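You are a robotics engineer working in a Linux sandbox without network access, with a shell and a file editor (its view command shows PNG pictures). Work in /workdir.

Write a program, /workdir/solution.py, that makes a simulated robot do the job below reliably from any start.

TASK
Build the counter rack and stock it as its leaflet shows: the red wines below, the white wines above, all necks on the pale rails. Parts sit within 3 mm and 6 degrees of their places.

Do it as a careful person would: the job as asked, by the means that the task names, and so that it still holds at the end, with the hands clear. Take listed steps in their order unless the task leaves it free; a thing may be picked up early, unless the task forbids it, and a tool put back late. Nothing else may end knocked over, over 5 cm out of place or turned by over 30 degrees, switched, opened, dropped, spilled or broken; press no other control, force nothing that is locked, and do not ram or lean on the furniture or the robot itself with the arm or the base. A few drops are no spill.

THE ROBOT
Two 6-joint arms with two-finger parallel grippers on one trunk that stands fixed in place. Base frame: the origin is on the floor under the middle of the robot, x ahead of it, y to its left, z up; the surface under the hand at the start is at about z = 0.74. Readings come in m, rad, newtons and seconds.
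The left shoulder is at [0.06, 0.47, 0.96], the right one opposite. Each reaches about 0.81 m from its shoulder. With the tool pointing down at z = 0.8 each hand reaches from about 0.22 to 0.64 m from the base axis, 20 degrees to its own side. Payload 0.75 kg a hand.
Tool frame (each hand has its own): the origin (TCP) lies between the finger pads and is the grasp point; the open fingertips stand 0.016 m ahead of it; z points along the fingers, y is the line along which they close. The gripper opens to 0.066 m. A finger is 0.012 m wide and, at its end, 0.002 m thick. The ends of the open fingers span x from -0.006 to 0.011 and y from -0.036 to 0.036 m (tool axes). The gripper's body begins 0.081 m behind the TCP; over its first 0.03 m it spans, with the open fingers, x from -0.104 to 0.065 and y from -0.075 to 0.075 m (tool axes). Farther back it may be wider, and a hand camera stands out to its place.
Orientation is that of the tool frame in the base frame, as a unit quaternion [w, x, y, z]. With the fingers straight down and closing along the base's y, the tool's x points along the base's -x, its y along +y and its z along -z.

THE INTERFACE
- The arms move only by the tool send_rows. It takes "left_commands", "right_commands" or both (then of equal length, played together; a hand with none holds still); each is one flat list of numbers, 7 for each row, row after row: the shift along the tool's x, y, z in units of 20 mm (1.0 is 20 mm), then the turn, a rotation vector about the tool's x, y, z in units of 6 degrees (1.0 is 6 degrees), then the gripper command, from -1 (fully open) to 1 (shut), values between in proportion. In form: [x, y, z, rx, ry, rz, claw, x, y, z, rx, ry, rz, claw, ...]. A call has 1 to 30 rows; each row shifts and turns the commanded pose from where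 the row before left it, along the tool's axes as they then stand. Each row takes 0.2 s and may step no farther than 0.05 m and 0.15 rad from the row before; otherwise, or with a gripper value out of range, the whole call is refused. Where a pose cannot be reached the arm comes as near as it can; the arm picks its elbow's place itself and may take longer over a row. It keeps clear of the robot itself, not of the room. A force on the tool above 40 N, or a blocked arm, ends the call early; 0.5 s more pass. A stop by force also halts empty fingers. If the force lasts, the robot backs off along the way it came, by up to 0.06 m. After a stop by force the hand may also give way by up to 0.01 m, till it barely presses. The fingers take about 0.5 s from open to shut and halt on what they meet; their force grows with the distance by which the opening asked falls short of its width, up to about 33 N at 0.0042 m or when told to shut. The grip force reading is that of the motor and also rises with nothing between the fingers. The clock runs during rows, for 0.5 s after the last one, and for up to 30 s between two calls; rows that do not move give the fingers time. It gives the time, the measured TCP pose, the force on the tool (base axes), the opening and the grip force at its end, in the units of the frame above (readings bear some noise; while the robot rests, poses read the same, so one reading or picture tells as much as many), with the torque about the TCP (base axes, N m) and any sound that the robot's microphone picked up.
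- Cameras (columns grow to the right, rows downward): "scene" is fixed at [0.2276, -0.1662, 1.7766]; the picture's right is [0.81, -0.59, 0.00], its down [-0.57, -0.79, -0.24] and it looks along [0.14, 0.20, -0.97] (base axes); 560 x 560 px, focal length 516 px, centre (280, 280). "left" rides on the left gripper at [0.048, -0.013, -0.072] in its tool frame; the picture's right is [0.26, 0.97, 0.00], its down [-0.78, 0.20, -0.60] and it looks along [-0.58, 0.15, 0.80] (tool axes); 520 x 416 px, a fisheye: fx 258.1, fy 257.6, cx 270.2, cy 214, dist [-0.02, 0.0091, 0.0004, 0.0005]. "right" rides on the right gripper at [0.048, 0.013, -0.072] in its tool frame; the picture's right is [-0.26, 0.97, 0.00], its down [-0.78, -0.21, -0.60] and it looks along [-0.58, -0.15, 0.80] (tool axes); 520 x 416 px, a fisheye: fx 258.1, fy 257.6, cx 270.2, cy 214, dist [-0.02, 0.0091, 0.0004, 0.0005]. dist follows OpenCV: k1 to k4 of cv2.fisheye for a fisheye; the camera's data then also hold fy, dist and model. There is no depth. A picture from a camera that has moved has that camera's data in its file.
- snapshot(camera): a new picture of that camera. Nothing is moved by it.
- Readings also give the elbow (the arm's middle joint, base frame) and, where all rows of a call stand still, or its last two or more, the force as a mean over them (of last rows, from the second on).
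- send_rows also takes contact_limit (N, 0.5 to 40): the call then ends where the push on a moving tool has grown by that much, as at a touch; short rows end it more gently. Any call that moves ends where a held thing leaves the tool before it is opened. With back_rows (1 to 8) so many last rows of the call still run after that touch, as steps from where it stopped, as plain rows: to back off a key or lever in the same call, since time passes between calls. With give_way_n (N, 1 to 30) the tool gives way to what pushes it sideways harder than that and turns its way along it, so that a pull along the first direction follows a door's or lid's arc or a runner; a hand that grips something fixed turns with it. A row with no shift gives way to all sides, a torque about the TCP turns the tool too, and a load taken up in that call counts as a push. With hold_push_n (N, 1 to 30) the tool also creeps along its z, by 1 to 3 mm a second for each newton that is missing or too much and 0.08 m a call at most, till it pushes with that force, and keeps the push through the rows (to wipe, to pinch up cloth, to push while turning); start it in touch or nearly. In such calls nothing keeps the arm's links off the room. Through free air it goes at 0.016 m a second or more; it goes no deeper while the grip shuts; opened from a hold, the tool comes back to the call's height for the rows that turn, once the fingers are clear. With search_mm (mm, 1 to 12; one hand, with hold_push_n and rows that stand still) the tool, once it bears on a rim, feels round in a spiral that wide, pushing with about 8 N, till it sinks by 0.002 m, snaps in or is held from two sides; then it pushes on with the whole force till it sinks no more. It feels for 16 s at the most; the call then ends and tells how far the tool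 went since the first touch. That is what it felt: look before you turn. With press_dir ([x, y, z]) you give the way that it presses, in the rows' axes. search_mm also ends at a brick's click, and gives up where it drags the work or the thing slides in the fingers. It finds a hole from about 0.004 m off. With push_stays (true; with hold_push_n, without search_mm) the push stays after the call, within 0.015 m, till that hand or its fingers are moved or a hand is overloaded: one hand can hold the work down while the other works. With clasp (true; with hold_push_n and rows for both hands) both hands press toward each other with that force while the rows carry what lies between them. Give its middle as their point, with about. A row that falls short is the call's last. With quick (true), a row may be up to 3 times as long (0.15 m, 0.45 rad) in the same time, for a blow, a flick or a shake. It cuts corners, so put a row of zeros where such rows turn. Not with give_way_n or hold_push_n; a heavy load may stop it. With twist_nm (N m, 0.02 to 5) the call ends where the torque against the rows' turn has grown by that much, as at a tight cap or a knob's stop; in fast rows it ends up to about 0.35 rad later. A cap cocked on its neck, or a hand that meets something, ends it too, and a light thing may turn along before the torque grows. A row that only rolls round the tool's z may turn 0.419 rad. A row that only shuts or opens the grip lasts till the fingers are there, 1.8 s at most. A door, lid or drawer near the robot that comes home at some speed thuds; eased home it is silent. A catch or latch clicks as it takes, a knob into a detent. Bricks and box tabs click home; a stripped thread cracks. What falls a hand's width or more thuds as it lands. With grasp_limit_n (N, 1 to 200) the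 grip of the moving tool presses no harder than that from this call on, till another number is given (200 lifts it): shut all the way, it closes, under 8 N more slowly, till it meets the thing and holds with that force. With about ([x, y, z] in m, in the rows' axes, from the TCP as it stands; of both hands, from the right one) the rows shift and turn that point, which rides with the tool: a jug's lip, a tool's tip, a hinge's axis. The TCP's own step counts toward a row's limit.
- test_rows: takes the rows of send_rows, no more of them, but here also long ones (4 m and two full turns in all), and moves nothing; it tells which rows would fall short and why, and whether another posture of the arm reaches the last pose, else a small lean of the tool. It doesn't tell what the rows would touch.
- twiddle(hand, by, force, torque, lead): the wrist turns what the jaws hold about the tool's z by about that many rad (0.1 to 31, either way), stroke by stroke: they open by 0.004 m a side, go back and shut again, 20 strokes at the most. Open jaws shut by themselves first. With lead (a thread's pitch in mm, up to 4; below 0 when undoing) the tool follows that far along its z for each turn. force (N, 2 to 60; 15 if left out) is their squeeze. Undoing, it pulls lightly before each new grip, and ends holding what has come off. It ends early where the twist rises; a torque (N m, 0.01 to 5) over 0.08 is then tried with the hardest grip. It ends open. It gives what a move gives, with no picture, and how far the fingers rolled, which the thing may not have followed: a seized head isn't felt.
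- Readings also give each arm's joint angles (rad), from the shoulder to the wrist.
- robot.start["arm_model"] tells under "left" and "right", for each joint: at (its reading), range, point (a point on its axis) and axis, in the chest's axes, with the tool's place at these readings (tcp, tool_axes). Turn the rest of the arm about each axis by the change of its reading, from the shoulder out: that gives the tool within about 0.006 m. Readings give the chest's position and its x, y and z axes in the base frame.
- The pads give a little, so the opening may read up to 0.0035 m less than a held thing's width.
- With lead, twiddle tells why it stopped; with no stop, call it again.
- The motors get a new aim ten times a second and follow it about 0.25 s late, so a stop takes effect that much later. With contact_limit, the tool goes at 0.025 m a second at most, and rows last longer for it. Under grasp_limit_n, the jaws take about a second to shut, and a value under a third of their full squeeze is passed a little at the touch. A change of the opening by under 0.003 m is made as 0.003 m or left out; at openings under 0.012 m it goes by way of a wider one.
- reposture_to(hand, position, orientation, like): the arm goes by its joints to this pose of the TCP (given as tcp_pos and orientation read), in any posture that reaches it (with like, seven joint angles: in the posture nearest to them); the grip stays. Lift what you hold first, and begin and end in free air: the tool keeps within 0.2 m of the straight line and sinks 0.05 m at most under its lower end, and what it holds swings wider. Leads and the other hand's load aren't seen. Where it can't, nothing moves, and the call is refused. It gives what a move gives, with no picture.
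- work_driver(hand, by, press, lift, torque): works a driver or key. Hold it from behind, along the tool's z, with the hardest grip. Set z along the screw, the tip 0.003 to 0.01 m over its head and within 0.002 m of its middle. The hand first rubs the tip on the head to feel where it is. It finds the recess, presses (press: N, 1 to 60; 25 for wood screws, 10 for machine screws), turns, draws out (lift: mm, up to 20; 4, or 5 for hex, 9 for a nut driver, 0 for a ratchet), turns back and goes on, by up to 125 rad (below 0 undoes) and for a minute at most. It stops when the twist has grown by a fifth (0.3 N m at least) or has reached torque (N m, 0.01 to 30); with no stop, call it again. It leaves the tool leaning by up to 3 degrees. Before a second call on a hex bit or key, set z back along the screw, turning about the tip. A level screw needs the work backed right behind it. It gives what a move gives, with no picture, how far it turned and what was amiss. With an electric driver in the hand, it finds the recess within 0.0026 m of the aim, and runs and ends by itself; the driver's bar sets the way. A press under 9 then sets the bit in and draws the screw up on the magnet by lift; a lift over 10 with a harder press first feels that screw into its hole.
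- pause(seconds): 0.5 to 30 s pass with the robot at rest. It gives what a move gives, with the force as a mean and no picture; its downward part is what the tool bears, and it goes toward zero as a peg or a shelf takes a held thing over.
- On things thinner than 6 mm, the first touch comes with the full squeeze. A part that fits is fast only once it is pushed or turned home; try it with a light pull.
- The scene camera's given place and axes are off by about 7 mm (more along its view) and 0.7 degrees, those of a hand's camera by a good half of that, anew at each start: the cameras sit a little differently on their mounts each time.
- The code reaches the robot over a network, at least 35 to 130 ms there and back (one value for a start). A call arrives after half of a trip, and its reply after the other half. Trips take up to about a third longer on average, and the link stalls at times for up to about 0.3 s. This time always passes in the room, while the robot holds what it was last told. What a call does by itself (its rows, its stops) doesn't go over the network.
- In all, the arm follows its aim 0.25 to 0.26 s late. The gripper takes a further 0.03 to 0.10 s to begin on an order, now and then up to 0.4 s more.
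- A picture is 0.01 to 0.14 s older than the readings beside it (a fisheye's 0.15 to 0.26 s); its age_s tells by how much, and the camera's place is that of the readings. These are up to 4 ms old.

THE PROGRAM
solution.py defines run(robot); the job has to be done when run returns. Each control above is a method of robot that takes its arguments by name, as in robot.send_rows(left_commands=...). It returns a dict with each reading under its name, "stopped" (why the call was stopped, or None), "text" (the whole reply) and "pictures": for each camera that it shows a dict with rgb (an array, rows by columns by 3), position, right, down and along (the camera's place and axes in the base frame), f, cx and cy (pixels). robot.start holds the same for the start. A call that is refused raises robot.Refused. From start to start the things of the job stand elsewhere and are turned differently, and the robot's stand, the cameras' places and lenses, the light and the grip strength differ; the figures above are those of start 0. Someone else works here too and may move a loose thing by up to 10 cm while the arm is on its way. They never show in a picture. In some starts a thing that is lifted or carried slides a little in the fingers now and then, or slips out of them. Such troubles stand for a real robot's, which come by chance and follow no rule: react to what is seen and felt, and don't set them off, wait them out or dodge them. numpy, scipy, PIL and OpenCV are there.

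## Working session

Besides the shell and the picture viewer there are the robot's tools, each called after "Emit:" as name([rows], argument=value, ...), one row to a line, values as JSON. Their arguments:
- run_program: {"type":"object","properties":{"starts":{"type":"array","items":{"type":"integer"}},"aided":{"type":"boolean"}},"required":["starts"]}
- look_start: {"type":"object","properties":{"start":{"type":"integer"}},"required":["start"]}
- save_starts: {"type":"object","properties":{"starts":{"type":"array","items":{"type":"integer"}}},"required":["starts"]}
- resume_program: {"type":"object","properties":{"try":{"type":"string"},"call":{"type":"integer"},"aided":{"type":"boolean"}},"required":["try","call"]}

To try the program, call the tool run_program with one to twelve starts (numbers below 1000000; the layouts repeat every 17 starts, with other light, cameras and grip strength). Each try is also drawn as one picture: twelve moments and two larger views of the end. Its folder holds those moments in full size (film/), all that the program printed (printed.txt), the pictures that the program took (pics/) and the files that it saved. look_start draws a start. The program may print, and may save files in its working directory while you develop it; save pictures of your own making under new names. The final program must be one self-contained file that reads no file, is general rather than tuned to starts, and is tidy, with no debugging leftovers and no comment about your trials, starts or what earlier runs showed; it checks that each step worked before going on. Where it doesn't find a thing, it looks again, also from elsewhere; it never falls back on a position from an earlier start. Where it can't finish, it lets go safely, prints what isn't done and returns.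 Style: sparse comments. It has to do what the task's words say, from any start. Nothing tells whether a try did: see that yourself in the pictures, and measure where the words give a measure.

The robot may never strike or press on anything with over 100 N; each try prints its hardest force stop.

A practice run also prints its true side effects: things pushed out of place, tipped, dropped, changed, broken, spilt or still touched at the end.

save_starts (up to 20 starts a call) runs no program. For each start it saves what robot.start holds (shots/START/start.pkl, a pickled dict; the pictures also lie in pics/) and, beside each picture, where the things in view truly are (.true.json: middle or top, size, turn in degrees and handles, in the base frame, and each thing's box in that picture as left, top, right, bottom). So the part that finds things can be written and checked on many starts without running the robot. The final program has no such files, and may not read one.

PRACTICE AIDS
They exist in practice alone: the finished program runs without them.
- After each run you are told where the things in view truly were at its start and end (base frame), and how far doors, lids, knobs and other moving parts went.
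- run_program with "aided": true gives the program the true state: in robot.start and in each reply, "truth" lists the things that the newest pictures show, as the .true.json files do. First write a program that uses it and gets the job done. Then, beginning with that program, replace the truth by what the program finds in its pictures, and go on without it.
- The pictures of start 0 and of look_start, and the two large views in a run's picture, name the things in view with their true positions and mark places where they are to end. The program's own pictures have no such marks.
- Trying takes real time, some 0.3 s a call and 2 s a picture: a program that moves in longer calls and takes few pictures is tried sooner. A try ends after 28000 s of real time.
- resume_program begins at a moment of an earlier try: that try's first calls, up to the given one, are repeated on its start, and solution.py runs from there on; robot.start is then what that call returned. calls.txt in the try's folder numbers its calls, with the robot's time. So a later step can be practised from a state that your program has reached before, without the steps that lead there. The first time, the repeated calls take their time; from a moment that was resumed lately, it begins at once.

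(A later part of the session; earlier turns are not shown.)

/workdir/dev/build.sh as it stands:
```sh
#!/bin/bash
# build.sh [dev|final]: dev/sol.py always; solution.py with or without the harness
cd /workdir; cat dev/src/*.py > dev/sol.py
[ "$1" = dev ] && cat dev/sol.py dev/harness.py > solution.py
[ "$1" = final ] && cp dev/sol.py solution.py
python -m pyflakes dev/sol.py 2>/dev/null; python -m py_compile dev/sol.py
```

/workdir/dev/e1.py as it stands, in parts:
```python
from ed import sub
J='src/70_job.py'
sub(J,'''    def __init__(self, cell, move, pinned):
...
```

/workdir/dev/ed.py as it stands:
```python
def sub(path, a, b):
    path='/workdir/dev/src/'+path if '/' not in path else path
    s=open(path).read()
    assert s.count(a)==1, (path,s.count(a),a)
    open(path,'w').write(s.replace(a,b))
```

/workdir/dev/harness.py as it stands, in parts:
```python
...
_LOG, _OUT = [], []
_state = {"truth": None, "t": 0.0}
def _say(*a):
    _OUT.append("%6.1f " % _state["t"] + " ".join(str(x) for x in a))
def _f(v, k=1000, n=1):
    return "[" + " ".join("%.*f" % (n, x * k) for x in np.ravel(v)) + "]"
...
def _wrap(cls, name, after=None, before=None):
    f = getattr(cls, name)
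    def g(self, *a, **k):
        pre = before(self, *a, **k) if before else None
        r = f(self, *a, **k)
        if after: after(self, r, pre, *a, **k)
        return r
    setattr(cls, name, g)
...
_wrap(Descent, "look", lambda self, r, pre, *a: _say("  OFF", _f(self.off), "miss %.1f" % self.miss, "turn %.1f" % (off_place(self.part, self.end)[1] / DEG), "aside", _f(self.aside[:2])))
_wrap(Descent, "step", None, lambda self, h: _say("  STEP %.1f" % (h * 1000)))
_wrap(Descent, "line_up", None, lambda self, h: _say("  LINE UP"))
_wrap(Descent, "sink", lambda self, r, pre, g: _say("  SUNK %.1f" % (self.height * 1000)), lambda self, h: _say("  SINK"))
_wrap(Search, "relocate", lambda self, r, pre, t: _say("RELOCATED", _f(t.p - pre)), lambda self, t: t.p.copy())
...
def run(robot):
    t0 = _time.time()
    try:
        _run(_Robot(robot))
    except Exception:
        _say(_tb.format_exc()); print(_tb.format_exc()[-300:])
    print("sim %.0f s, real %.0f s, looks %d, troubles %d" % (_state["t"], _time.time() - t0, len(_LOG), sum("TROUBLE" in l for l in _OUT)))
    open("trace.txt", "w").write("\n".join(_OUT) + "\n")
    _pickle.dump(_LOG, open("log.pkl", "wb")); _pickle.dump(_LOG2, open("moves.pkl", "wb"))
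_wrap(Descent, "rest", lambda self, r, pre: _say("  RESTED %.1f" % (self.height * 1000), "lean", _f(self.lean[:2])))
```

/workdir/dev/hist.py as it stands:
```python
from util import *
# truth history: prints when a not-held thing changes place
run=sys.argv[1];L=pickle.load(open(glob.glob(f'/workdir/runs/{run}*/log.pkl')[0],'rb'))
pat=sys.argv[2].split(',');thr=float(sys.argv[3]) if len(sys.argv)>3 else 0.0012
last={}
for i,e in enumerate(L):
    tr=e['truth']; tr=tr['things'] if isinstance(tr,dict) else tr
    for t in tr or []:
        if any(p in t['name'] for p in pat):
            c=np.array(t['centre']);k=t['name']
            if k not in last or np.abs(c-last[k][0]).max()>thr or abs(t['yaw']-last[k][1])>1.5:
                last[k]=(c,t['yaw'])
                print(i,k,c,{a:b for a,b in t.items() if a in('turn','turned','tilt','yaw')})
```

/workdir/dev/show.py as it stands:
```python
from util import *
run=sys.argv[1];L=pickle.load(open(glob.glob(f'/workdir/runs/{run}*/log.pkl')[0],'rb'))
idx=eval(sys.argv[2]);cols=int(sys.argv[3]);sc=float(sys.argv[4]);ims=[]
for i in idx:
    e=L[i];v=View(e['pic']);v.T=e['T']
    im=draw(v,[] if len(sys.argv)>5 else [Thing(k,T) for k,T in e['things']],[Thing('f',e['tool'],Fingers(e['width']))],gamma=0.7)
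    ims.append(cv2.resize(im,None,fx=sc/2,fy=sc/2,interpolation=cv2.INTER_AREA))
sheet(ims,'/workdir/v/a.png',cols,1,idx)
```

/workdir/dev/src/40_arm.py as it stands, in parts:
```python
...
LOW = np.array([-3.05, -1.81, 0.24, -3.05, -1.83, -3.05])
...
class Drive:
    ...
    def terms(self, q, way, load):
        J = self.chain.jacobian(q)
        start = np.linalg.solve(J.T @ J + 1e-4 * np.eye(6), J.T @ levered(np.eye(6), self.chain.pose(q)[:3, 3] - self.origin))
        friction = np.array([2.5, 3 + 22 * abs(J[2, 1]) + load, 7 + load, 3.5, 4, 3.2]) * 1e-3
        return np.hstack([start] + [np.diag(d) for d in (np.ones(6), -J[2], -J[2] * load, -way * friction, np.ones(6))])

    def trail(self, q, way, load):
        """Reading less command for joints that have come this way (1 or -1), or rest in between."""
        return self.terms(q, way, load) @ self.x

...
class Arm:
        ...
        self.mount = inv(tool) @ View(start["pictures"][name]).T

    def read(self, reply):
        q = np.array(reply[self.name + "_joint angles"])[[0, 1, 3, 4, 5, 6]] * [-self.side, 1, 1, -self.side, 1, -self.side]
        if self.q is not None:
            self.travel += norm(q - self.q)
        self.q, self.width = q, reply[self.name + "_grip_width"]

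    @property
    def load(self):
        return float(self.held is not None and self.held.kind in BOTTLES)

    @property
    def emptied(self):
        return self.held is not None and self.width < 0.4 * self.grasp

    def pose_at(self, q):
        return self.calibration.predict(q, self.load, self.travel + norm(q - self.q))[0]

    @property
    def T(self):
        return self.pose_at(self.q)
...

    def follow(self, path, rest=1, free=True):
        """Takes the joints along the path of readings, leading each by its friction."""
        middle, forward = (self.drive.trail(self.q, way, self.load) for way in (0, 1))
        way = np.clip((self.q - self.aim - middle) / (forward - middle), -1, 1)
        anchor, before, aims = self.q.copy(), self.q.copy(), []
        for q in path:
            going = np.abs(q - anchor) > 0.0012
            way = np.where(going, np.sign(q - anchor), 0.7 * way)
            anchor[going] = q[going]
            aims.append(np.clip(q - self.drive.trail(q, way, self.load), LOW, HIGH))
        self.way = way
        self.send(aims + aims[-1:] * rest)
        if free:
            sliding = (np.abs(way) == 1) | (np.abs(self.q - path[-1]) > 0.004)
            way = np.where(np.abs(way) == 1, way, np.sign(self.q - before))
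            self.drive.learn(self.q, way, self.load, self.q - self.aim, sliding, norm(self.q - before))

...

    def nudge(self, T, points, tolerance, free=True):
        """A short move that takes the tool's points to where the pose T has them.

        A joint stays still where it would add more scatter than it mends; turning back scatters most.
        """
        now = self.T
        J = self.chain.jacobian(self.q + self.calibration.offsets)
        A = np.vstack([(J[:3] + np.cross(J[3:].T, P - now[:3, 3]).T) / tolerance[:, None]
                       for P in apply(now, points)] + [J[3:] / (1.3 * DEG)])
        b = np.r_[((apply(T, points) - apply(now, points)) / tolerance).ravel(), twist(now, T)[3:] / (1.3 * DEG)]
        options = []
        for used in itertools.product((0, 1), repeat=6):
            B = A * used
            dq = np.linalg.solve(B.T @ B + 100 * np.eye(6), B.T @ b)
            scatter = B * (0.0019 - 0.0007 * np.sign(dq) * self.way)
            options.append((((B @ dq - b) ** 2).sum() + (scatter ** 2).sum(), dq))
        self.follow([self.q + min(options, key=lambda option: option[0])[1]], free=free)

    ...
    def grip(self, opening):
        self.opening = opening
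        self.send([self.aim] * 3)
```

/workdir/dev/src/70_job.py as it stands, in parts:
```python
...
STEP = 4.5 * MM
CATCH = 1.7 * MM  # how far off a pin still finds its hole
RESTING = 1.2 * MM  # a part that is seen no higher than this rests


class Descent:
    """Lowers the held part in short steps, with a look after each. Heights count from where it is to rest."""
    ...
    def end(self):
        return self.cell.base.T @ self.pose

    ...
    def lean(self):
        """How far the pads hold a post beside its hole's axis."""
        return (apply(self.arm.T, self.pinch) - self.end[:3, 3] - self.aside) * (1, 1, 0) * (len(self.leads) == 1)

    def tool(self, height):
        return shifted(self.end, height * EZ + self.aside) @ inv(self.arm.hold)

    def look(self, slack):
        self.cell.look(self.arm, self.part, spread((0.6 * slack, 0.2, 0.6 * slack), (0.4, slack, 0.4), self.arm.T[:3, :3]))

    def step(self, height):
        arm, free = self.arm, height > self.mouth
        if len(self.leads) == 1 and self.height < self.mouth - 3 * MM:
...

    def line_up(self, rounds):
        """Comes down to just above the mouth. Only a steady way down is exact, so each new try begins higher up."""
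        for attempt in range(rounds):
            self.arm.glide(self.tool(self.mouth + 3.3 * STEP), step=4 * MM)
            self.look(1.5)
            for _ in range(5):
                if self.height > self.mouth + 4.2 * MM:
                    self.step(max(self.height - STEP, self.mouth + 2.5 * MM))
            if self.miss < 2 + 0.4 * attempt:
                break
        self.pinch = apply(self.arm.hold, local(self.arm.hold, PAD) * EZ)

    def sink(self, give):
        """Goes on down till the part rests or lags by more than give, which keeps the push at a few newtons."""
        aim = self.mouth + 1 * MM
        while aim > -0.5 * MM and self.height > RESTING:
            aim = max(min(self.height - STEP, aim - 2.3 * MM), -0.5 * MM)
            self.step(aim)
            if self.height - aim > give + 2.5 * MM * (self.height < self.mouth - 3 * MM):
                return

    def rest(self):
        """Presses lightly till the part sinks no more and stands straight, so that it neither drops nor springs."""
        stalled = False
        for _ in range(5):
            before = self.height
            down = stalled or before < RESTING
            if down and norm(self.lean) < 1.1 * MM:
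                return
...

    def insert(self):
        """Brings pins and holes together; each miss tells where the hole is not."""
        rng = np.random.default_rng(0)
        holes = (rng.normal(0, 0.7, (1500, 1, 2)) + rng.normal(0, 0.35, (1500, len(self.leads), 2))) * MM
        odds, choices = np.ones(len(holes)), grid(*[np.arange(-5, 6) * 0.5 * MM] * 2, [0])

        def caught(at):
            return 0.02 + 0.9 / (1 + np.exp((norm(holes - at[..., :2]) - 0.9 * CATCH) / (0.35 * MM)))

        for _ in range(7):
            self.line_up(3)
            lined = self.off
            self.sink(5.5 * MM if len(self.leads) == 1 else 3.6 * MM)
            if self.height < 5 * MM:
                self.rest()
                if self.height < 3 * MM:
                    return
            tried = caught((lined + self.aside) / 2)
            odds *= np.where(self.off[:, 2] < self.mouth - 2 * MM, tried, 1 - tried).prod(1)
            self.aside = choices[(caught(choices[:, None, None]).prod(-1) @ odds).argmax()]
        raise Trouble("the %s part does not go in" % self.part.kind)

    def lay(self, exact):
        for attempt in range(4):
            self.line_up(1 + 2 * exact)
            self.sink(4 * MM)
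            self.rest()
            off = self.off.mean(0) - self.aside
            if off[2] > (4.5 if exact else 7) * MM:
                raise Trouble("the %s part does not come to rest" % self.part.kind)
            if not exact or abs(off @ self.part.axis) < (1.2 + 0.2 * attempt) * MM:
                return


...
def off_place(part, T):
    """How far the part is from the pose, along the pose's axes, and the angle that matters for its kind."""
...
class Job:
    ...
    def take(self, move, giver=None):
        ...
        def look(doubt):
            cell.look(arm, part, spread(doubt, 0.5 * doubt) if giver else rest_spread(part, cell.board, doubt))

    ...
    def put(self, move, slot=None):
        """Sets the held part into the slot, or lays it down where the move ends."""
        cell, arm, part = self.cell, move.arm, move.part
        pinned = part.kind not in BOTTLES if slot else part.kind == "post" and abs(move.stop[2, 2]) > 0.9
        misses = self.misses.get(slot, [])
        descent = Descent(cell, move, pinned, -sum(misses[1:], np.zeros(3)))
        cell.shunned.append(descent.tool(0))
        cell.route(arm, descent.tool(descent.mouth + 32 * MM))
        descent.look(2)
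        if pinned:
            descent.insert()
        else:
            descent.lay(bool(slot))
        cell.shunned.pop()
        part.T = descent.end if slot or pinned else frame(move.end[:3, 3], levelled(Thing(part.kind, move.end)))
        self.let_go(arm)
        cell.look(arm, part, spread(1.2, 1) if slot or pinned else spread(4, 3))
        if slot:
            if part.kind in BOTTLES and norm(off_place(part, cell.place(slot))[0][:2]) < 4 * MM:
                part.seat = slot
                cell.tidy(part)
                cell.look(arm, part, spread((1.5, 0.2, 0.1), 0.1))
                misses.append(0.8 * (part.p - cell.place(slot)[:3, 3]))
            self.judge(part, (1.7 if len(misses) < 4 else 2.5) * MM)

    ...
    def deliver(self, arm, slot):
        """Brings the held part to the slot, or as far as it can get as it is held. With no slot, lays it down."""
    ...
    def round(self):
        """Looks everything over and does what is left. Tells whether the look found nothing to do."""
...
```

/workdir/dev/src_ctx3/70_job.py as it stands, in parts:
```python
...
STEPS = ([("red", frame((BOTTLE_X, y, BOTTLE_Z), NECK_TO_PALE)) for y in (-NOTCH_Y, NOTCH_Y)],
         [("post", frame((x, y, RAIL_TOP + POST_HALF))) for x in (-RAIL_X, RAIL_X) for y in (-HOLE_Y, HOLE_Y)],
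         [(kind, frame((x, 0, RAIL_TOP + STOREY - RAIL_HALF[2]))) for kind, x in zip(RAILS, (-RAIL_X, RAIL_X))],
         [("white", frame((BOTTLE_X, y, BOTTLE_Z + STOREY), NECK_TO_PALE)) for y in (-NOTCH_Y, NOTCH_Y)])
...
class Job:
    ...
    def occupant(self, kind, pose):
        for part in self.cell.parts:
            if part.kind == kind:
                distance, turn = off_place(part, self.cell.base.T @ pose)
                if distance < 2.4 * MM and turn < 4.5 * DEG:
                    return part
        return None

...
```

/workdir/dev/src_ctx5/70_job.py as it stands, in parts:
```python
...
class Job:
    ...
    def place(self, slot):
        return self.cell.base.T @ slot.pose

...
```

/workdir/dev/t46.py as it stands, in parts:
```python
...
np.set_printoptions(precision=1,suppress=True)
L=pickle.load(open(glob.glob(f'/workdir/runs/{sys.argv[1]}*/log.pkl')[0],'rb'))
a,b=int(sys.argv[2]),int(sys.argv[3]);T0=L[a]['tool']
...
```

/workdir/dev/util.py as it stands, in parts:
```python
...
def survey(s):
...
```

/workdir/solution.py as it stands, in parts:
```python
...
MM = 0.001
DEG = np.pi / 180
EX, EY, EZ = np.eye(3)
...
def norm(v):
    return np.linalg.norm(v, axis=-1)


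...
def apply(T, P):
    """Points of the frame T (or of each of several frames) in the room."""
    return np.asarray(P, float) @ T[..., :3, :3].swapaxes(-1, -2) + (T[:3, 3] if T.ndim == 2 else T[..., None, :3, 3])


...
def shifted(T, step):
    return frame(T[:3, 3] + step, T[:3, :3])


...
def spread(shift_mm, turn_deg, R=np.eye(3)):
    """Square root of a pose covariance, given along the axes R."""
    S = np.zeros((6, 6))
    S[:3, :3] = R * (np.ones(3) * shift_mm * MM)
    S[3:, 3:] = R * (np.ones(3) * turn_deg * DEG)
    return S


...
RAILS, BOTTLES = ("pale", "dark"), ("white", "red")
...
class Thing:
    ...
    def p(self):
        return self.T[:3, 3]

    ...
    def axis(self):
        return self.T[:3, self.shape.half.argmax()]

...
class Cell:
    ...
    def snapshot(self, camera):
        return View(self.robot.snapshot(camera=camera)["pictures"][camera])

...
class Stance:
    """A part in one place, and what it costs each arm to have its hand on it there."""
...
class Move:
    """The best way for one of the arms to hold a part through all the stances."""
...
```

```bash
cd /workdir/dev && cat > e2.py <<'E'
from ed import sub
J='src/70_job.py'
s=open(J).read()
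a=s.index('    def look(self, slack):');b=s.index('    def line_up(')
s=s[:a]+'''    def look(self, slide, swivel):
        self.cell.look(self.arm, self.part, spread((slide, 0.2, slide), (0.4, swivel, 0.4), self.arm.T[:3, :3]))

    def step(self, height, push=0.0):
        arm, free = self.arm, height > self.mouth
        T, points = self.tool(height), list(apply(arm.hold, self.leads))
        if self.part.kind == "post" and self.entered:
            points.append(self.pinch)
            if self.height < 2 * MM or self.miss > LOOSE:
                # With its lower end held fast, a post swivels between the pads: only their place counts.
                T, points = shifted(arm.T, (height - self.height) * EZ - self.lean), [self.pinch]
        arm.nudge(T, points, self.tolerance, free=free, push=push)
        self.look(0.45, 0.8 if free or self.part.kind in BOTTLES else 2)

'''+s[b:]
a=s.index('    def sink(self, give):');b=s.index('    def insert(')
s=s[:a]+'''    def sink(self, give):
        """Goes on down till the part rests or lags by more than give, which keeps the push at a few newtons."""
        aim = self.mouth + 1 * MM
        while aim > 0 and self.height > RESTING:
            aim = max(min(self.height - STEP, aim - 2.3 * MM), 0)
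            self.step(aim, 0.4 * (aim == 0))
            if self.height - aim > give + 2.5 * MM * self.entered:
                return
        for push in (1.1, 1.8):
            before = self.height
            if before > RESTING:
                self.step(0, push)
            if self.height > before - 0.3 * MM:
                return

'''+s[b:]
open(J,'w').write(s)
sub(J,'''        return (apply(self.arm.T, self.pinch) - self.end[:3, 3] - self.aside) * (1, 1, 0) * (len(self.leads) == 1)
''','''        return (apply(self.arm.T, self.pinch) - self.end[:3, 3] - self.aside) * (1, 1, 0)

    @property
    def askew(self):
        """In tolerances. A post that is let go askew springs out of its hole."""
        turn = off_place(self.part, self.end)[1]
        if self.part.kind != "post":
            return turn / (1.8 * DEG)
        return max(norm(self.lean) / (1.1 * MM), turn / (1.2 * DEG) * (self.miss < LOOSE))
''')
sub(J,'''    @property
    def miss(self):''','''    @property
    def entered(self):
        return self.height < self.mouth - 3 * MM

    @property
    def miss(self):''')
sub(J,"self.look(1.5)","self.look(0.9, 1.5)")
sub(J,"descent.look(2)","descent.look(1.2, 2)")
sub(J,'''        for _ in range(7):
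            self.line_up(3)''','''        for attempt in range(9):
            self.line_up(3)''')
sub(J,'''            if self.height < 5 * MM:
                self.rest()
                if self.height < 3 * MM:
                    return
''','''            if self.height < (1.5 + 0.25 * attempt) * MM and self.askew < 1 + 0.1 * attempt:
                return
''')
sub(J,'''            self.sink(4 * MM)
            self.rest()
''','''            self.sink(5 * MM)
''')
sub(J,'''RESTING = 1.2 * MM  # a part that is seen no higher than this rests
''','''RESTING = 0.9 * MM  # a part that is seen no higher than this rests
LOOSE = 2.2  # a pin seen farther off than so many tolerances lies against its hole's wall
''')
A='src/40_arm.py'
sub(A,'''    def follow(self, path, rest=1, free=True):
        """Takes the joints along the path of readings, leading each by its friction."""''','''    def follow(self, path, rest=1, free=True, push=0.0):
        """Takes the joints along the path of readings, leading each by its friction. push counts in bottle weights."""''')
sub(A,"self.drive.trail(q, way, self.load), LOW","self.drive.trail(q, way, self.load - push), LOW")
sub(A,"def nudge(self, T, points, tolerance, free=True):","def nudge(self, T, points, tolerance, **options):")
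sub(A,'''        options = []
        for used in itertools.product((0, 1), repeat=6):''','''        choices = []
        for used in itertools.product((0, 1), repeat=6):''')
sub(A,"            options.append((((B @ dq","            choices.append((((B @ dq")
sub(A,"min(options, key=lambda option: option[0])[1]], free=free)","min(choices, key=lambda choice: choice[0])[1]], **options)")
sub(A,"22 * abs(J[2, 1]) + load, 7 + load,","22 * abs(J[2, 1]) + max(load, 0), 7 + max(load, 0),")
H='harness.py'
s=open(H).read()
s=s[:s.index('_wrap(Descent, "rest"')]
s=s.replace('lambda self, h: _say("  STEP %.1f" % (h * 1000))','lambda self, h, p=0: _say("  STEP %.1f push %.1f" % (h * 1000, p))')
s=s.replace('_say("  SUNK %.1f" % (self.height * 1000))','_say("  RESTED lean", _f(self.lean[:2])) or _say("  SUNK %.1f" % (self.height * 1000))')
s=s.replace('''_pickle.dump(_LOG, open("log.pkl", "wb"))''','''[_pickle.dump(_LOG[i:i + 50], open("log%02d.pkl" % (i // 50), "wb")) for i in range(0, len(_LOG), 50)]''')
open(H,'w').write(s)
E
python3 e2.py && cat >> util.py <<'E'
def load(run):
    d=glob.glob(f'/workdir/runs/{run}*')[0]
    return sum((pickle.load(open(f,'rb')) for f in sorted(glob.glob(d+'/log*.pkl'))),[])
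E
sed -i "s#L=pickle.load(open(glob.glob(f'/workdir/runs/{run}\*/log.pkl')\[0\],'rb'))#L=load(run)#" show.py hist.py; sed -i "s#L=pickle.load(open(glob.glob(f'/workdir/runs/{sys.argv\[1\]}\*/log.pkl')\[0\],'rb'))#L=load(sys.argv[1])#" t46.py
python3 - <<'E'
import pickle
keys=[round(pickle.load(open(f'/workdir/shots/{s}/start.pkl','rb'))['left_tcp_pos'][0],4) for s in (0,1,2,4)]
print(keys)
open('/workdir/dev/exp3.py','w').write('''
def _exp(robot):
    job = Job(robot); cell = job.cell
    variant = min(abs(robot.start["left_tcp_pos"][0] - k) for k in %r) < 0.0003
    cell.survey()
    rng = np.random.default_rng(int(abs(robot.start["left_tcp_pos"][0]) * 1e6))
    if variant:
        insert0, let_go0 = Descent.insert, Job.let_go
        def insert(self):
            insert0(self)
            a = rng.uniform(0, 6.3); v = np.array([np.cos(a), np.sin(a), 0]) * 2.6 * MM
            for _ in range(3):
                if norm(self.lean - v) > 0.7 * MM:
                    self.arm.nudge(shifted(self.arm.T, (1 * MM - self.height) * EZ - self.lean + v), [self.pinch], self.tolerance, free=False); self.look(0.45, 2)
        def let_go(self, arm):
            w = arm.width; arm.held = None
            arm.grip(w + 1.2 * MM); arm.grip(arm.opening); cell.snapshot(arm.name)
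            _say("EXP half open", [(t["centre"], t["tilt"]) for t in _state["truth"] if "post" in t["name"] and norm(np.array(t["centre"]) - arm.T[:3, 3]) < 0.05])
            let_go0(self, arm)
        Descent.insert, Job.let_go = insert, let_go
    posts = sorted([p for p in cell.parts if p.kind == "post"], key=lambda p: abs(p.axis[2]))[:2]
    done = 0
    for k in range(60):
        if done >= 20: break
        part = posts[k %% 2]
        empty = [s for s in STEPS[1] if not cell.occupant(s)]
        slot = empty[rng.integers(len(empty))]
        move = Move(cell.arms, Stance(cell, part, part.T, "take"), Stance(cell, part, cell.place(slot), "seat"))
        if move.cost > 12: continue
        try:
            job.take(move); job.deliver(move.arm, slot); done += 1
        except Trouble as t:
            print("trouble after", done, t); break
        if not part.seat: break
    print("variant", variant, "done", done)
_run = _exp
''' % keys)
E
./build.sh dev && cat exp3.py >> ../solution.py
```

```text
[0.3785, 0.3303, 0.3515, 0.3378]
```

Emit:
run_program(starts=[0,1,2,47,45,22,36,37], aided=true)

```text
start 0: the program ran to its end; ended at 182 s after 128 calls; force stops 0; side effects: none; picture: runs/026_start0/film.png
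truly, at the start (base frame, m): brass rack post middle [0.272, 0.117, 0.785], turned -86.0 degrees; brass rack post middle [0.485, -0.369, 0.785], turned 18.0 degrees; brass rack post middle [0.582, 0.113, 0.775], turned 65.0 degrees; brass rack post middle [0.529, -0.013, 0.785], turned 148.0 degrees; pale neck rail middle [0.565, -0.146, 0.764], turned -108.0 degrees; dark body rail middle [0.534, 0.125, 0.764], turned -90.0 degrees; sealed red quarter bottle middle [0.365, 0.245, 0.775], turned 90.0 degrees; sealed red quarter bottle middle [0.365, 0.333, 0.775], turned 90.0 degrees; sealed white quarter bottle middle [0.365, -0.245, 0.775], turned 90.0 degrees; sealed white quarter bottle middle [0.365, -0.333, 0.775], turned 90.0 degrees; bottle rack base middle [0.369, 0.0, 0.77], turned -90.0 degrees; counter rack work board middle [0.409, 0.0, 0.751], turned -90.0 degrees
truly, at the end (base frame, m): brass rack post middle [0.376, -0.14, 0.759], turned 120.0 degrees; brass rack post middle [0.485, -0.369, 0.785], turned 18.0 degrees; brass rack post middle [0.471, 0.164, 0.759], turned -14.0 degrees; brass rack post middle [0.529, -0.013, 0.785], turned 148.0 degrees; pale neck rail middle [0.565, -0.146, 0.764], turned -108.0 degrees; dark body rail middle [0.534, 0.125, 0.764], turned -90.0 degrees; sealed red quarter bottle middle [0.365, 0.245, 0.776], turned 90.0 degrees; sealed red quarter bottle middle [0.365, 0.333, 0.776], turned 90.0 degrees; sealed white quarter bottle middle [0.365, -0.245, 0.776], turned 90.0 degrees; sealed white quarter bottle middle [0.365, -0.333, 0.776], turned 90.0 degrees; bottle rack base middle [0.385, 0.02, 0.77], turned -81.0 degrees; counter rack work board middle [0.409, 0.0, 0.751], turned -90.0 degrees; counter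 rack leaflet middle [0.745, -0.079, 0.873], turned -92.0 degrees
trouble after 1 the post part is not where it should be
variant True done 1
sim 182 s, real 290 s, looks 51, troubles 1

start 1: the program ran to its end; ended at 284 s after 211 calls; force stops 0; side effects: none; picture: runs/026_start1/film.png
truly, at the start (base frame, m): brass rack post middle [0.494, 0.045, 0.785], turned -85.0 degrees; brass rack post middle [0.525, -0.128, 0.785], turned 118.0 degrees; brass rack post middle [0.391, 0.293, 0.775], turned -27.0 degrees; brass rack post middle [0.386, -0.287, 0.785], turned 99.0 degrees; pale neck rail middle [0.658, -0.201, 0.751], turned -96.0 degrees; dark body rail middle [0.56, 0.118, 0.764], turned -96.0 degrees; sealed red quarter bottle middle [0.415, 0.145, 0.775], turned 90.0 degrees; sealed red quarter bottle middle [0.415, 0.233, 0.775], turned 90.0 degrees; sealed white quarter bottle middle [0.415, -0.345, 0.775], turned 90.0 degrees; sealed white quarter bottle middle [0.415, -0.433, 0.775], turned 90.0 degrees; bottle rack base middle [0.419, -0.1, 0.77], turned -90.0 degrees; counter rack work board middle [0.459, -0.1, 0.751], turned -90.0 degrees
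truly, at the end (base frame, m): brass rack post middle [0.494, 0.045, 0.785], turned -85.0 degrees; brass rack post middle [0.581, -0.106, 0.759], turned 115.0 degrees; brass rack post middle [0.407, -0.029, 0.771], turned -177.0 degrees; brass rack post middle [0.559, -0.063, 0.759], turned 159.0 degrees; pale neck rail middle [0.658, -0.201, 0.751], turned -96.0 degrees; dark body rail middle [0.56, 0.118, 0.764], turned -96.0 degrees; sealed red quarter bottle middle [0.415, 0.145, 0.776], turned 90.0 degrees; sealed red quarter bottle middle [0.415, 0.233, 0.776], turned 90.0 degrees; sealed white quarter bottle middle [0.415, -0.345, 0.776], turned 90.0 degrees; sealed white quarter bottle middle [0.415, -0.433, 0.776], turned 90.0 degrees; bottle rack base middle [0.44, -0.085, 0.77], turned -84.0 degrees; counter rack work board middle [0.459, -0.1, 0.751], turned -90.0 degrees; counter rack leaflet middle [0.807, -0.126, 0.873], turned -86.0 degrees
trouble after 3 the post part is not where it should be
variant True done 3
sim 284 s, real 409 s, looks 85, troubles 1

start 2: the program did not end by itself; ended at 51 s after 25 calls; force stops 0; side effects: none; picture: runs/026_start2/film.png
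truly, at the start (base frame, m): brass rack post middle [0.265, -0.104, 0.785], turned -17.0 degrees; brass rack post middle [0.36, -0.295, 0.785], turned -77.0 degrees; brass rack post middle [0.569, -0.088, 0.785], turned 31.0 degrees; brass rack post middle [0.501, -0.481, 0.785], turned -153.0 degrees; pale neck rail middle [0.562, -0.327, 0.764], turned 95.0 degrees; dark body rail middle [0.534, -0.025, 0.764], turned -90.0 degrees; sealed red quarter bottle middle [0.365, 0.095, 0.775], turned 90.0 degrees; sealed red quarter bottle middle [0.365, 0.183, 0.775], turned 90.0 degrees; sealed white quarter bottle middle [0.365, -0.395, 0.775], turned 90.0 degrees; sealed white quarter bottle middle [0.365, -0.483, 0.775], turned 90.0 degrees; bottle rack base middle [0.369, -0.15, 0.77], turned -90.0 degrees; counter rack work board middle [0.409, -0.15, 0.751], turned -90.0 degrees; counter rack leaflet middle [0.77, -0.05, 0.873], turned -105.0 degrees
truly, at the end (base frame, m): brass rack post middle [0.265, -0.104, 0.785], turned -17.0 degrees; brass rack post middle [0.36, -0.295, 0.785], turned -77.0 degrees; brass rack post middle [0.569, -0.088, 0.785], turned 31.0 degrees; brass rack post middle [0.501, -0.481, 0.785], turned -153.0 degrees; pale neck rail middle [0.562, -0.327, 0.764], turned 95.0 degrees; dark body rail middle [0.534, -0.025, 0.764], turned -90.0 degrees; sealed red quarter bottle middle [0.365, 0.095, 0.775], turned 90.0 degrees; sealed red quarter bottle middle [0.365, 0.183, 0.775], turned 90.0 degrees; sealed white quarter bottle middle [0.365, -0.395, 0.775], turned 90.0 degrees; sealed white quarter bottle middle [0.365, -0.483, 0.775], turned 90.0 degrees; chocolate carton middle [0.334, 0.595, 0.75], turned -90.0 degrees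; sealed tea tin middle [0.454, 0.595, 0.751], turned -90.0 degrees

start 47: the program ran to its end; ended at 1017 s after 816 calls; force stops 1, the hardest at 40 N; side effects: rack post is still touched; picture: runs/026_start47/film.png
truly, at the start (base frame, m): brass rack post middle [0.542, -0.022, 0.785], turned -118.0 degrees; brass rack post middle [0.535, -0.171, 0.785], turned -75.0 degrees; brass rack post middle [0.307, -0.105, 0.785], turned 20.0 degrees; brass rack post middle [0.499, -0.162, 0.785], turned -131.0 degrees; pale neck rail middle [0.584, -0.125, 0.764], turned -90.0 degrees; dark body rail middle [0.584, 0.125, 0.764], turned -90.0 degrees; sealed red quarter bottle middle [0.415, 0.245, 0.775], turned 90.0 degrees; sealed red quarter bottle middle [0.415, 0.333, 0.775], turned 90.0 degrees; sealed white quarter bottle middle [0.415, -0.245, 0.775], turned 90.0 degrees; sealed white quarter bottle middle [0.415, -0.333, 0.775], turned 90.0 degrees; bottle rack base middle [0.419, 0.0, 0.77], turned -90.0 degrees; counter rack work board middle [0.459, 0.0, 0.751], turned -90.0 degrees
truly, at the end (base frame, m): brass rack post middle [0.542, -0.022, 0.785], turned -118.0 degrees; brass rack post middle [0.444, -0.124, 0.762], turned 118.0 degrees; brass rack post middle [0.484, -0.09, 0.813], turned 169.0 degrees; brass rack post middle [0.499, -0.162, 0.785], turned -131.0 degrees; pale neck rail middle [0.584, -0.125, 0.764], turned -90.0 degrees; dark body rail middle [0.584, 0.125, 0.764], turned -90.0 degrees; sealed red quarter bottle middle [0.415, 0.245, 0.776], turned 90.0 degrees; sealed red quarter bottle middle [0.415, 0.333, 0.776], turned 90.0 degrees; sealed white quarter bottle middle [0.415, -0.245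, 0.776], turned 90.0 degrees; sealed white quarter bottle middle [0.415, -0.333, 0.776], turned 90.0 degrees; bottle rack base middle [0.427, -0.001, 0.77], turned -90.0 degrees; counter rack work board middle [0.459, 0.0, 0.751], turned -90.0 degrees; counter rack leaflet middle [0.766, -0.071, 0.873], turned -87.0 degrees; gift crate work board middle [0.749, -0.071, 0.511], turned -90.0 degrees
trouble after 16 the left arm was stopped: the force on the tool passed its limit at 40 N (the readings are from after the stop)
variant False done 16
sim 1017 s, real 1169 s, looks 349, troubles 1

start 45: the program ran to its end; ended at 1066 s after 869 calls; force stops 0; side effects: none; picture: runs/026_start45/film.png
truly, at the start (base frame, m): brass rack post middle [0.359, -0.165, 0.785], turned 31.0 degrees; brass rack post middle [0.549, 0.017, 0.785], turned -39.0 degrees; brass rack post middle [0.431, 0.131, 0.785], turned -95.0 degrees; brass rack post middle [0.361, -0.421, 0.749], turned -10.0 degrees; pale neck rail middle [0.543, -0.183, 0.764], turned -120.0 degrees; dark body rail middle [0.546, 0.228, 0.764], turned 73.0 degrees; sealed red quarter bottle middle [0.365, 0.245, 0.775], turned 90.0 degrees; sealed red quarter bottle middle [0.365, 0.333, 0.775], turned 90.0 degrees; sealed white quarter bottle middle [0.365, -0.245, 0.775], turned 90.0 degrees; sealed white quarter bottle middle [0.365, -0.333, 0.775], turned 90.0 degrees; bottle rack base middle [0.369, 0.0, 0.77], turned -90.0 degrees; counter rack work board middle [0.409, 0.0, 0.751], turned -90.0 degrees; counter rack leaflet middle [0.739, 0.059, 0.873], turned -91.0 degrees
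truly, at the end (base frame, m): brass rack post middle [0.312, -0.09, 0.812], turned -17.0 degrees; brass rack post middle [0.549, 0.017, 0.785], turned -39.0 degrees; brass rack post middle [0.431, 0.131, 0.785], turned -95.0 degrees; pale neck rail middle [0.543, -0.183, 0.764], turned -120.0 degrees; dark body rail middle [0.546, 0.228, 0.764], turned 73.0 degrees; sealed red quarter bottle middle [0.365, 0.245, 0.775], turned 90.0 degrees; sealed red quarter bottle middle [0.365, 0.333, 0.775], turned 90.0 degrees; sealed white quarter bottle middle [0.365, -0.245, 0.775], turned 90.0 degrees; sealed white quarter bottle middle [0.365, -0.333, 0.775], turned 90.0 degrees; bottle rack base middle [0.368, -0.001, 0.77], turned -90.0 degrees; counter rack work board middle [0.409, 0.0, 0.751], turned -90.0 degrees; counter rack leaflet middle [0.739, 0.059, 0.873], turned -91.0 degrees
variant False done 20
sim 1066 s, real 1287 s, looks 372, troubles 0

start 22: the program ran to its end; ended at 1072 s after 979 calls; force stops 0; side effects: none; picture: runs/026_start22/film.png
truly, at the start (base frame, m): brass rack post middle [0.386, 0.321, 0.749], turned 173.0 degrees; brass rack post middle [0.499, -0.061, 0.785], turned -108.0 degrees; brass rack post middle [0.476, 0.047, 0.785], turned 136.0 degrees; brass rack post middle [0.433, -0.265, 0.785], turned -105.0 degrees; pale neck rail middle [0.56, -0.198, 0.764], turned -112.0 degrees; dark body rail middle [0.532, 0.188, 0.764], turned 75.0 degrees; sealed red quarter bottle middle [0.365, 0.145, 0.775], turned 90.0 degrees; sealed red quarter bottle middle [0.365, 0.233, 0.775], turned 90.0 degrees; sealed white quarter bottle middle [0.365, -0.345, 0.775], turned 90.0 degrees; sealed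 white quarter bottle middle [0.365, -0.433, 0.775], turned 90.0 degrees; bottle rack base middle [0.369, -0.1, 0.77], turned -90.0 degrees; counter rack work board middle [0.409, -0.1, 0.751], turned -90.0 degrees; counter rack leaflet middle [0.754, -0.034, 0.873], turned -86.0 degrees
truly, at the end (base frame, m): brass rack post middle [0.429, -0.01, 0.812], turned 69.0 degrees; brass rack post middle [0.427, -0.188, 0.812], turned -139.0 degrees; brass rack post middle [0.476, 0.047, 0.785], turned 136.0 degrees; brass rack post middle [0.433, -0.265, 0.785], turned -105.0 degrees; pale neck rail middle [0.56, -0.198, 0.764], turned -112.0 degrees; dark body rail middle [0.532, 0.188, 0.764], turned 75.0 degrees; sealed red quarter bottle middle [0.365, 0.145, 0.775], turned 90.0 degrees; sealed red quarter bottle middle [0.365, 0.233, 0.775], turned 90.0 degrees; sealed white quarter bottle middle [0.365, -0.345, 0.775], turned 90.0 degrees; sealed white quarter bottle middle [0.365, -0.433, 0.775], turned 90.0 degrees; bottle rack base middle [0.371, -0.099, 0.77], turned -90.0 degrees; counter rack work board middle [0.409, -0.1, 0.751], turned -90.0 degrees; sealed tea tin middle [0.454, 0.645, 0.751], turned -90.0 degrees; counter rack leaflet middle [0.754, -0.034, 0.873], turned -86.0 degrees
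variant False done 20
sim 1072 s, real 1412 s, looks 436, troubles 0

start 36: the program ran to its end; ended at 170 s after 123 calls; force stops 0; side effects: none; picture: runs/026_start36/film.png
truly, at the start (base frame, m): brass rack post middle [0.265, -0.104, 0.785], turned -17.0 degrees; brass rack post middle [0.36, -0.295, 0.785], turned -77.0 degrees; brass rack post middle [0.569, -0.088, 0.785], turned 31.0 degrees; brass rack post middle [0.501, -0.481, 0.785], turned -153.0 degrees; pale neck rail middle [0.562, -0.327, 0.764], turned 95.0 degrees; dark body rail middle [0.534, -0.025, 0.764], turned -90.0 degrees; sealed red quarter bottle middle [0.365, 0.095, 0.775], turned 90.0 degrees; sealed red quarter bottle middle [0.365, 0.183, 0.775], turned 90.0 degrees; sealed white quarter bottle middle [0.365, -0.395, 0.775], turned 90.0 degrees; sealed white quarter bottle middle [0.365, -0.483, 0.775], turned 90.0 degrees; bottle rack base middle [0.369, -0.15, 0.77], turned -90.0 degrees; counter rack work board middle [0.409, -0.15, 0.751], turned -90.0 degrees; counter rack leaflet middle [0.77, -0.05, 0.873], turned -105.0 degrees
truly, at the end (base frame, m): brass rack post middle [0.265, -0.104, 0.785], turned -17.0 degrees; brass rack post middle [0.36, -0.295, 0.785], turned -77.0 degrees; brass rack post middle [0.43, -0.043, 0.812], turned 88.0 degrees; brass rack post middle [0.353, -0.18, 0.771], turned -168.0 degrees; pale neck rail middle [0.562, -0.327, 0.764], turned 95.0 degrees; dark body rail middle [0.534, -0.025, 0.764], turned -90.0 degrees; sealed red quarter bottle middle [0.365, 0.095, 0.776], turned 90.0 degrees; sealed red quarter bottle middle [0.365, 0.183, 0.776], turned 90.0 degrees; sealed white quarter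 bottle middle [0.365, -0.395, 0.776], turned 90.0 degrees; sealed white quarter bottle middle [0.365, -0.483, 0.776], turned 90.0 degrees; counter rack work board middle [0.409, -0.15, 0.751], turned -90.0 degrees; bottle rack base middle [0.383, -0.139, 0.77], turned -83.0 degrees; chocolate carton middle [0.334, 0.595, 0.75], turned -90.0 degrees; counter rack leaflet middle [0.77, -0.05, 0.873], turned -105.0 degrees; sealed tea tin middle [0.454, 0.595, 0.751], turned -90.0 degrees
trouble after 2 the post part is not where it should be
variant True done 2
sim 170 s, real 283 s, looks 48, troubles 1

start 37: the program ran to its end; ended at 1061 s after 924 calls; force stops 0; side effects: none; picture: runs/026_start37/film.png
truly, at the start (base frame, m): brass rack post middle [0.598, 0.184, 0.785], turned 130.0 degrees; brass rack post middle [0.586, -0.413, 0.785], turned -38.0 degrees; brass rack post middle [0.361, -0.187, 0.785], turned -8.0 degrees; brass rack post middle [0.351, -0.044, 0.785], turned -156.0 degrees; pale neck rail middle [0.634, -0.225, 0.764], turned -90.0 degrees; dark body rail middle [0.634, 0.025, 0.764], turned -90.0 degrees; sealed red quarter bottle middle [0.465, 0.145, 0.775], turned 90.0 degrees; sealed red quarter bottle middle [0.465, 0.233, 0.775], turned 90.0 degrees; sealed white quarter bottle middle [0.465, -0.345, 0.775], turned 90.0 degrees; sealed white quarter bottle middle [0.465, -0.433, 0.775], turned 90.0 degrees; bottle rack base middle [0.469, -0.1, 0.77], turned -90.0 degrees; counter rack work board middle [0.509, -0.1, 0.751], turned -90.0 degrees
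truly, at the end (base frame, m): brass rack post middle [0.408, -0.193, 0.812], turned 37.0 degrees; brass rack post middle [0.523, -0.015, 0.812], turned -152.0 degrees; brass rack post middle [0.361, -0.187, 0.785], turned -8.0 degrees; brass rack post middle [0.351, -0.044, 0.785], turned -156.0 degrees; pale neck rail middle [0.634, -0.225, 0.764], turned -90.0 degrees; dark body rail middle [0.634, 0.025, 0.764], turned -90.0 degrees; sealed red quarter bottle middle [0.465, 0.145, 0.775], turned 90.0 degrees; sealed red quarter bottle middle [0.465, 0.233, 0.775], turned 90.0 degrees; sealed white quarter bottle middle [0.465, -0.345, 0.775], turned 90.0 degrees; sealed white quarter bottle middle [0.465, -0.433, 0.775], turned 90.0 degrees; bottle rack base middle [0.465, -0.104, 0.77], turned -90.0 degrees; counter rack work board middle [0.509, -0.1, 0.751], turned -90.0 degrees; chocolate carton middle [0.434, 0.645, 0.75], turned -90.0 degrees; counter rack leaflet middle [0.871, -0.112, 0.873], turned -78.0 degrees; sealed tea tin middle [0.554, 0.645, 0.751], turned -90.0 degrees
variant False done 20
sim 1060 s, real 1295 s, looks 407, troubles 0
```

```bash
cd /workdir && ls runs/026_start2; cat runs/026_start2/printed.txt | tail -5; tail -3 runs/026_start2/calls.txt | cut -c1-200; free -g | head -2; nproc; s=47; n=$(grep -n TROUBLE runs/026_start$s/trace.txt | head -1 | cut -d: -f1); sed -n "1,${n}p" runs/026_start$s/trace.txt | tail -24 | sed 's/ [0-9.]*s d\[[^]]*\]\[[^]]*\] board [0-9.]*//' | cut -c1-170
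```

```text
calls.txt
film
film.png
pics
printed.txt
solution.py
23 46.2 s snapshot
24 51.3 s send_rows
25 51.3 s snapshot
               total        used        free      shared  buff/cache   available
Mem:               3           0           2           0           0           3
2
1008.5    follow 1 miss [-1.1 0.0 -0.5] [0 0 1 -5 4 6] F [15 -16 -4] w 17.0
1008.5 look 344 c807 l base 0.66/179 held 0.70/85 slid[-0.1 0.1 0.1][-0.1 -0.2 0.2] err[0.7 1.7 1.1] tilt 0
1008.5   OFF [-0.3 0.4 15.6] miss 1.5 turn 0.9 aside [0.5 0.0]
1008.5   SINK
1008.5   STEP 11.1 push 0.0
1010.0    follow 1 miss [-0.7 0.4 -0.6] [0 0 1 0 4 -2] F [12 -15 -4] w 17.0
1010.0 look 345 c809 l base 0.65/177 held 0.67/85 slid[-0.0 0.1 0.0][0.0 -0.1 0.1] err[0.7 1.8 1.1] tilt 0
1010.0   OFF [-0.1 0.2 11.7] miss 1.2 turn 1.4 aside [0.5 0.0]
1010.0   STEP 7.2 push 0.0
1011.6    follow 1 miss [-0.6 -0.2 -1.2] [0 1 3 -8 -3 10] F [-4 4 3] w 17.0
1011.6 look 346 c811 l base 0.63/176 held 0.72/78 slid[0.0 -0.0 0.0][-0.1 0.1 -0.2] err[0.2 1.9 0.9] tilt 0
1011.6   OFF [-0.8 0.3 4.4] miss 2.4 turn 1.4 aside [0.5 0.0]
1011.6   STEP 0.0 push 0.4
1013.2    follow 1 miss [-1.1 -0.5 -0.8] [-2 1 0 3 0 -10] F [-4 5 6] w 17.0
1013.2 look 347 c813 l base 0.66/167 held 0.70/74 slid[0.2 0.1 -0.3][0.0 2.4 -0.0] err[0.3 2.3 0.5] tilt 2
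1013.2   OFF [-0.1 -0.3 1.0] miss 1.1 turn 0.5 aside [0.5 0.0]
1013.2   STEP 0.0 push 1.1
1014.8    follow 1 miss [-0.3 -0.8 0.7] [0 0 0 -9 -2 6] F [-7 7 7] w 17.0
1014.8 look 348 c815 l base 0.65/167 held 0.70/73 slid[-0.0 0.1 0.1][-0.0 0.5 -0.1] err[0.4 2.1 0.5] tilt 3
1014.8   OFF [-0.0 -0.3 1.0] miss 1.1 turn 0.9 aside [0.5 0.0]
1014.8   RESTED lean [-0.5 -0.8]
1014.8   SUNK 1.0
1017.1 STOPPED stopped in row 3 (left hand): the force on the tool passed its limit at 40 N (the readings are from after the stop); the commanded pose is now the measured
1017.1 TROUBLE the left arm was stopped: the force on the tool passed its limit at 40 N (the readings are from after the stop)
```

```bash
cd /workdir/dev && cat > t49.py <<'E'
import sys,glob,re,collections,numpy as np
# statistics of pinned releases: attempts, height, true tilt
for kindw in ('post','rail'):
  rows=[]
  for f in sorted(sum((glob.glob(f'/workdir/runs/{p}*/trace.txt') for p in sys.argv[1:]),[])):
    txt=open(f).read()
    if 'half open' in txt: continue
    on=False
    for l in txt.splitlines():
        if 'TAKE' in l: kind=l.split()[2];kind='rail' if kind in('pale','dark') else kind
        if 'PUT' in l and kind==kindw: on=True;n=0
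        if not on: continue
        if 'SINK' in l: n+=1
        if ' tilt ' in l: tilt=int(l.split()[-1]);tilt=min(tilt,180-tilt);k=l.split()[2]
        if 'SUNK' in l: h=float(l.split()[-1])
        if ' grip ' in l and 'TAKE' not in l:
            on=False
            if tilt<45: rows.append((n,h,tilt))
            if 45>tilt>=3 or n>4: print(f.split('/')[-2],kindw,'look',k,'attempts',n,'h',h,'tilt',tilt)
        if 'TROUBLE' in l: on=False
  if rows:
    R=np.array(rows);print(kindw,len(R),'attempts',sorted(collections.Counter(R[:,0].astype(int).tolist()).items()),'tilt',sorted(collections.Counter(R[:,2].astype(int).tolist()).items()),'h %.2f %.2f max %.1f'%(R[:,1].mean(),R[:,1].std(),R[:,1].max()))
E
python3 t49.py 026; python3 hist.py 026_start37 base 0.0011 | head -20;  python3 hist.py 026_start22 base 0.0011 | head
```

```text
post 76 attempts [(1, 52), (2, 17), (3, 6), (4, 1)] tilt [(0, 22), (1, 52), (2, 2)] h 0.85 0.30 max 1.7
0 bottle rack base [ 0.469 -0.1    0.77 ] {'yaw': -90.0, 'tilt': 0}
134 bottle rack base [ 0.467 -0.102  0.77 ] {'yaw': -90.0, 'tilt': 0}
345 bottle rack base [ 0.465 -0.104  0.77 ] {'yaw': -90.0, 'tilt': 0}
0 bottle rack base [ 0.369 -0.1    0.77 ] {'yaw': -90.0, 'tilt': 0}
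88 bottle rack base [ 0.371 -0.1    0.77 ] {'yaw': -90.0, 'tilt': 0}
405 bottle rack base [ 0.371 -0.098  0.77 ] {'yaw': -90.0, 'tilt': 0}
```

```bash
cd /workdir/dev && for k in 134 345; do n=$(grep -n "look $k " ../runs/026_start37/trace.txt | cut -d: -f1); sed -n "$((n-6)),${n}p" ../runs/026_start37/trace.txt | grep -v follow| sed 's/ [0-9.]*s d\[[^]]*\]\[[^]]*\] board [0-9.]*//' | cut -c1-150; done; n=$(grep -n "look 88 " ../runs/026_start22/trace.txt | cut -d: -f1); sed -n "$((n-6)),${n}p" ../runs/026_start22/trace.txt | grep -v follow| sed 's/ [0-9.]*s d\[[^]]*\]\[[^]]*\] board [0-9.]*//' | cut -c1-150; tac ../runs/026_start47/trace.txt | awk '{print} /TAKE/{exit}' | tac | grep "TAKE\|PUT\|look\|SUNK" | sed 's/ [0-9.]*s d\[[^]]*\]\[[^]]*\] board [0-9.]*//' | cut -c1-150 | head -24; python3 show.py 026_start47 "[344,348]" 2 1.5
```

```text
 393.2 look 133 c311 r base 0.61/515 focus 0.80/97 moved[-0.1 0.1 0.0] err[-1.1 -0.3 0.5] tilt 0
 395.9   settled [-0.2 0.6 0.4]
 397.3 grip 0.0 -> 16.8
 400.0 look 134 c316 r base 0.66/421 held 0.75/85 slid[-0.5 -0.1 -1.4][1.1 -0.2 -0.3] err[-0.6 -0.6 1.2] tilt 1
 920.7 look 344 c791 r base 0.68/403 held 0.71/84 slid[-0.2 -0.1 0.3][0.0 0.2 0.3] err[0.6 1.3 0.3] tilt 1
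 920.7   OFF [-0.1 -0.1 0.8] miss 0.3 turn 1.6 aside [-0.0 -0.0]
 920.7   RESTED lean [0.4 0.9]
 920.7   SUNK 0.8
 920.7   LINE UP
 923.6 look 345 c793 r base 0.66/496 held 0.70/85 slid[0.1 0.0 -0.3][0.1 -0.7 0.0] err[-0.7 -0.1 0.7] tilt 1
 276.2 look 87 c206 r base 0.67/287 held 0.66/84 slid[0.0 -0.0 -0.0][0.2 -0.1 0.1] err[-3.2 1.1 1.2] tilt 1
 276.2   OFF [-0.1 -0.5 1.7] miss 0.2 turn 0.7 aside [0.0 -0.5]
 276.2   RESTED lean [0.1 0.4]
 276.2   SUNK 1.7
 279.0 grip 32.0 -> 32.0
 281.2 look 88 c209 r base 0.72/429 focus 0.73/73 moved[0.4 -0.0 0.2] err[-2.0 1.2 0.7] tilt 0
 947.1 TAKE post left cost 1.3 [0.479 0.100 0.813] -> [0.478 -0.078 0.813] grip [-5 0 16] tool z [-0.16 -0.65 -0.74] x [0.18 0.72 -0.67] 
 960.0 look 323 c760 l base 0.66/533 focus 0.81/94 moved[-0.0 0.0 -0.0] err[-2.2 1.8 0.5] tilt 0
 961.7 look 324 c762 l base 0.65/532 focus 0.81/94 moved[0.1 -0.1 0.0] err[-2.1 1.8 0.5] tilt 0
 965.6 look 325 c765 l base 0.70/472 focus 0.80/90 moved[-0.1 0.1 -0.0] err[-2.2 1.8 0.5] tilt 0
 973.5 look 326 c771 l base 0.64/552 held 0.78/82 slid[-0.6 0.1 0.2][-0.2 0.3 -0.3] err[-1.8 0.8 -0.2] tilt 0
 973.5 PUT slot cost 0.5 [0.478 -0.078 0.813] tool z [0.20 -0.64 -0.74]
 978.3 look 327 c773 l base 0.72/134 held 0.71/84 slid[0.4 -0.0 -1.1][0.2 -0.8 -0.1] err[0.8 1.5 1.0] tilt 0
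 980.7 look 328 c775 l base 0.66/164 held 0.66/83 slid[0.1 -0.0 -0.1][0.1 -0.1 -0.1] err[0.5 1.9 0.9] tilt 1
 982.2 look 329 c777 l base 0.67/166 held 0.66/83 slid[-0.0 0.0 0.1][-0.0 0.1 0.0] err[0.7 1.4 0.1] tilt 1
 983.8 look 330 c779 l base 0.65/179 held 0.78/83 slid[-0.1 0.0 0.1][-0.3 0.0 -0.1] err[0.3 0.9 0.8] tilt 2
 986.1 look 331 c781 l base 0.67/156 held 0.67/83 slid[0.0 -0.0 -0.1][0.1 -0.1 -0.1] err[1.2 1.9 0.3] tilt 1
 987.7 look 332 c783 l base 0.67/163 held 0.66/83 slid[-0.0 0.0 0.0][-0.0 0.1 0.0] err[1.3 1.5 0.6] tilt 1
 989.3 look 333 c785 l base 0.67/180 held 0.69/84 slid[0.1 -0.0 -0.1][0.1 -0.0 0.1] err[0.3 1.8 1.0] tilt 0
 990.9 look 334 c787 l base 0.66/181 held 0.74/84 slid[-0.1 0.0 0.1][-0.1 -0.1 0.0] err[0.7 1.1 2.4] tilt 1
 992.5 look 335 c789 l base 0.66/174 held 0.67/84 slid[0.0 0.0 -0.0][0.0 0.0 -0.0] err[0.9 1.9 1.2] tilt 1
 994.1 look 336 c791 l base 0.66/175 held 0.70/84 slid[0.0 -0.0 0.0][0.1 0.1 -0.0] err[0.8 1.4 0.7] tilt 1
 995.7 look 337 c793 l base 0.66/174 held 0.69/84 slid[0.1 -0.0 -0.0][0.0 0.3 -0.0] err[0.9 1.3 0.7] tilt 1
 995.7   SUNK 13.2
 998.0 look 338 c795 l base 0.67/182 held 0.70/84 slid[0.4 -0.3 -0.6][0.3 0.1 -0.1] err[0.2 2.7 1.3] tilt 1
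 999.5 look 339 c797 l base 0.67/174 held 0.69/84 slid[-0.1 0.1 0.1][-0.1 -0.3 0.1] err[0.3 2.0 0.5] tilt 1
1001.4 look 340 c799 l base 0.65/168 held 0.68/84 slid[-0.1 0.2 0.2][-0.2 -0.1 0.1] err[0.6 2.2 1.0] tilt 1
1003.6 look 341 c801 l base 0.68/156 held 0.66/84 slid[-0.1 -0.0 0.1][-0.1 0.1 0.0] err[0.4 2.6 0.3] tilt 1
1005.2 look 342 c803 l base 0.67/163 held 0.65/84 slid[-0.0 -0.0 0.0][-0.1 0.0 -0.0] err[1.0 2.2 0.6] tilt 1
1006.8 look 343 c805 l base 0.66/176 held 0.70/84 slid[0.3 -0.2 -0.4][0.3 0.2 -0.4] err[0.8 1.9 2.2] tilt 1
```

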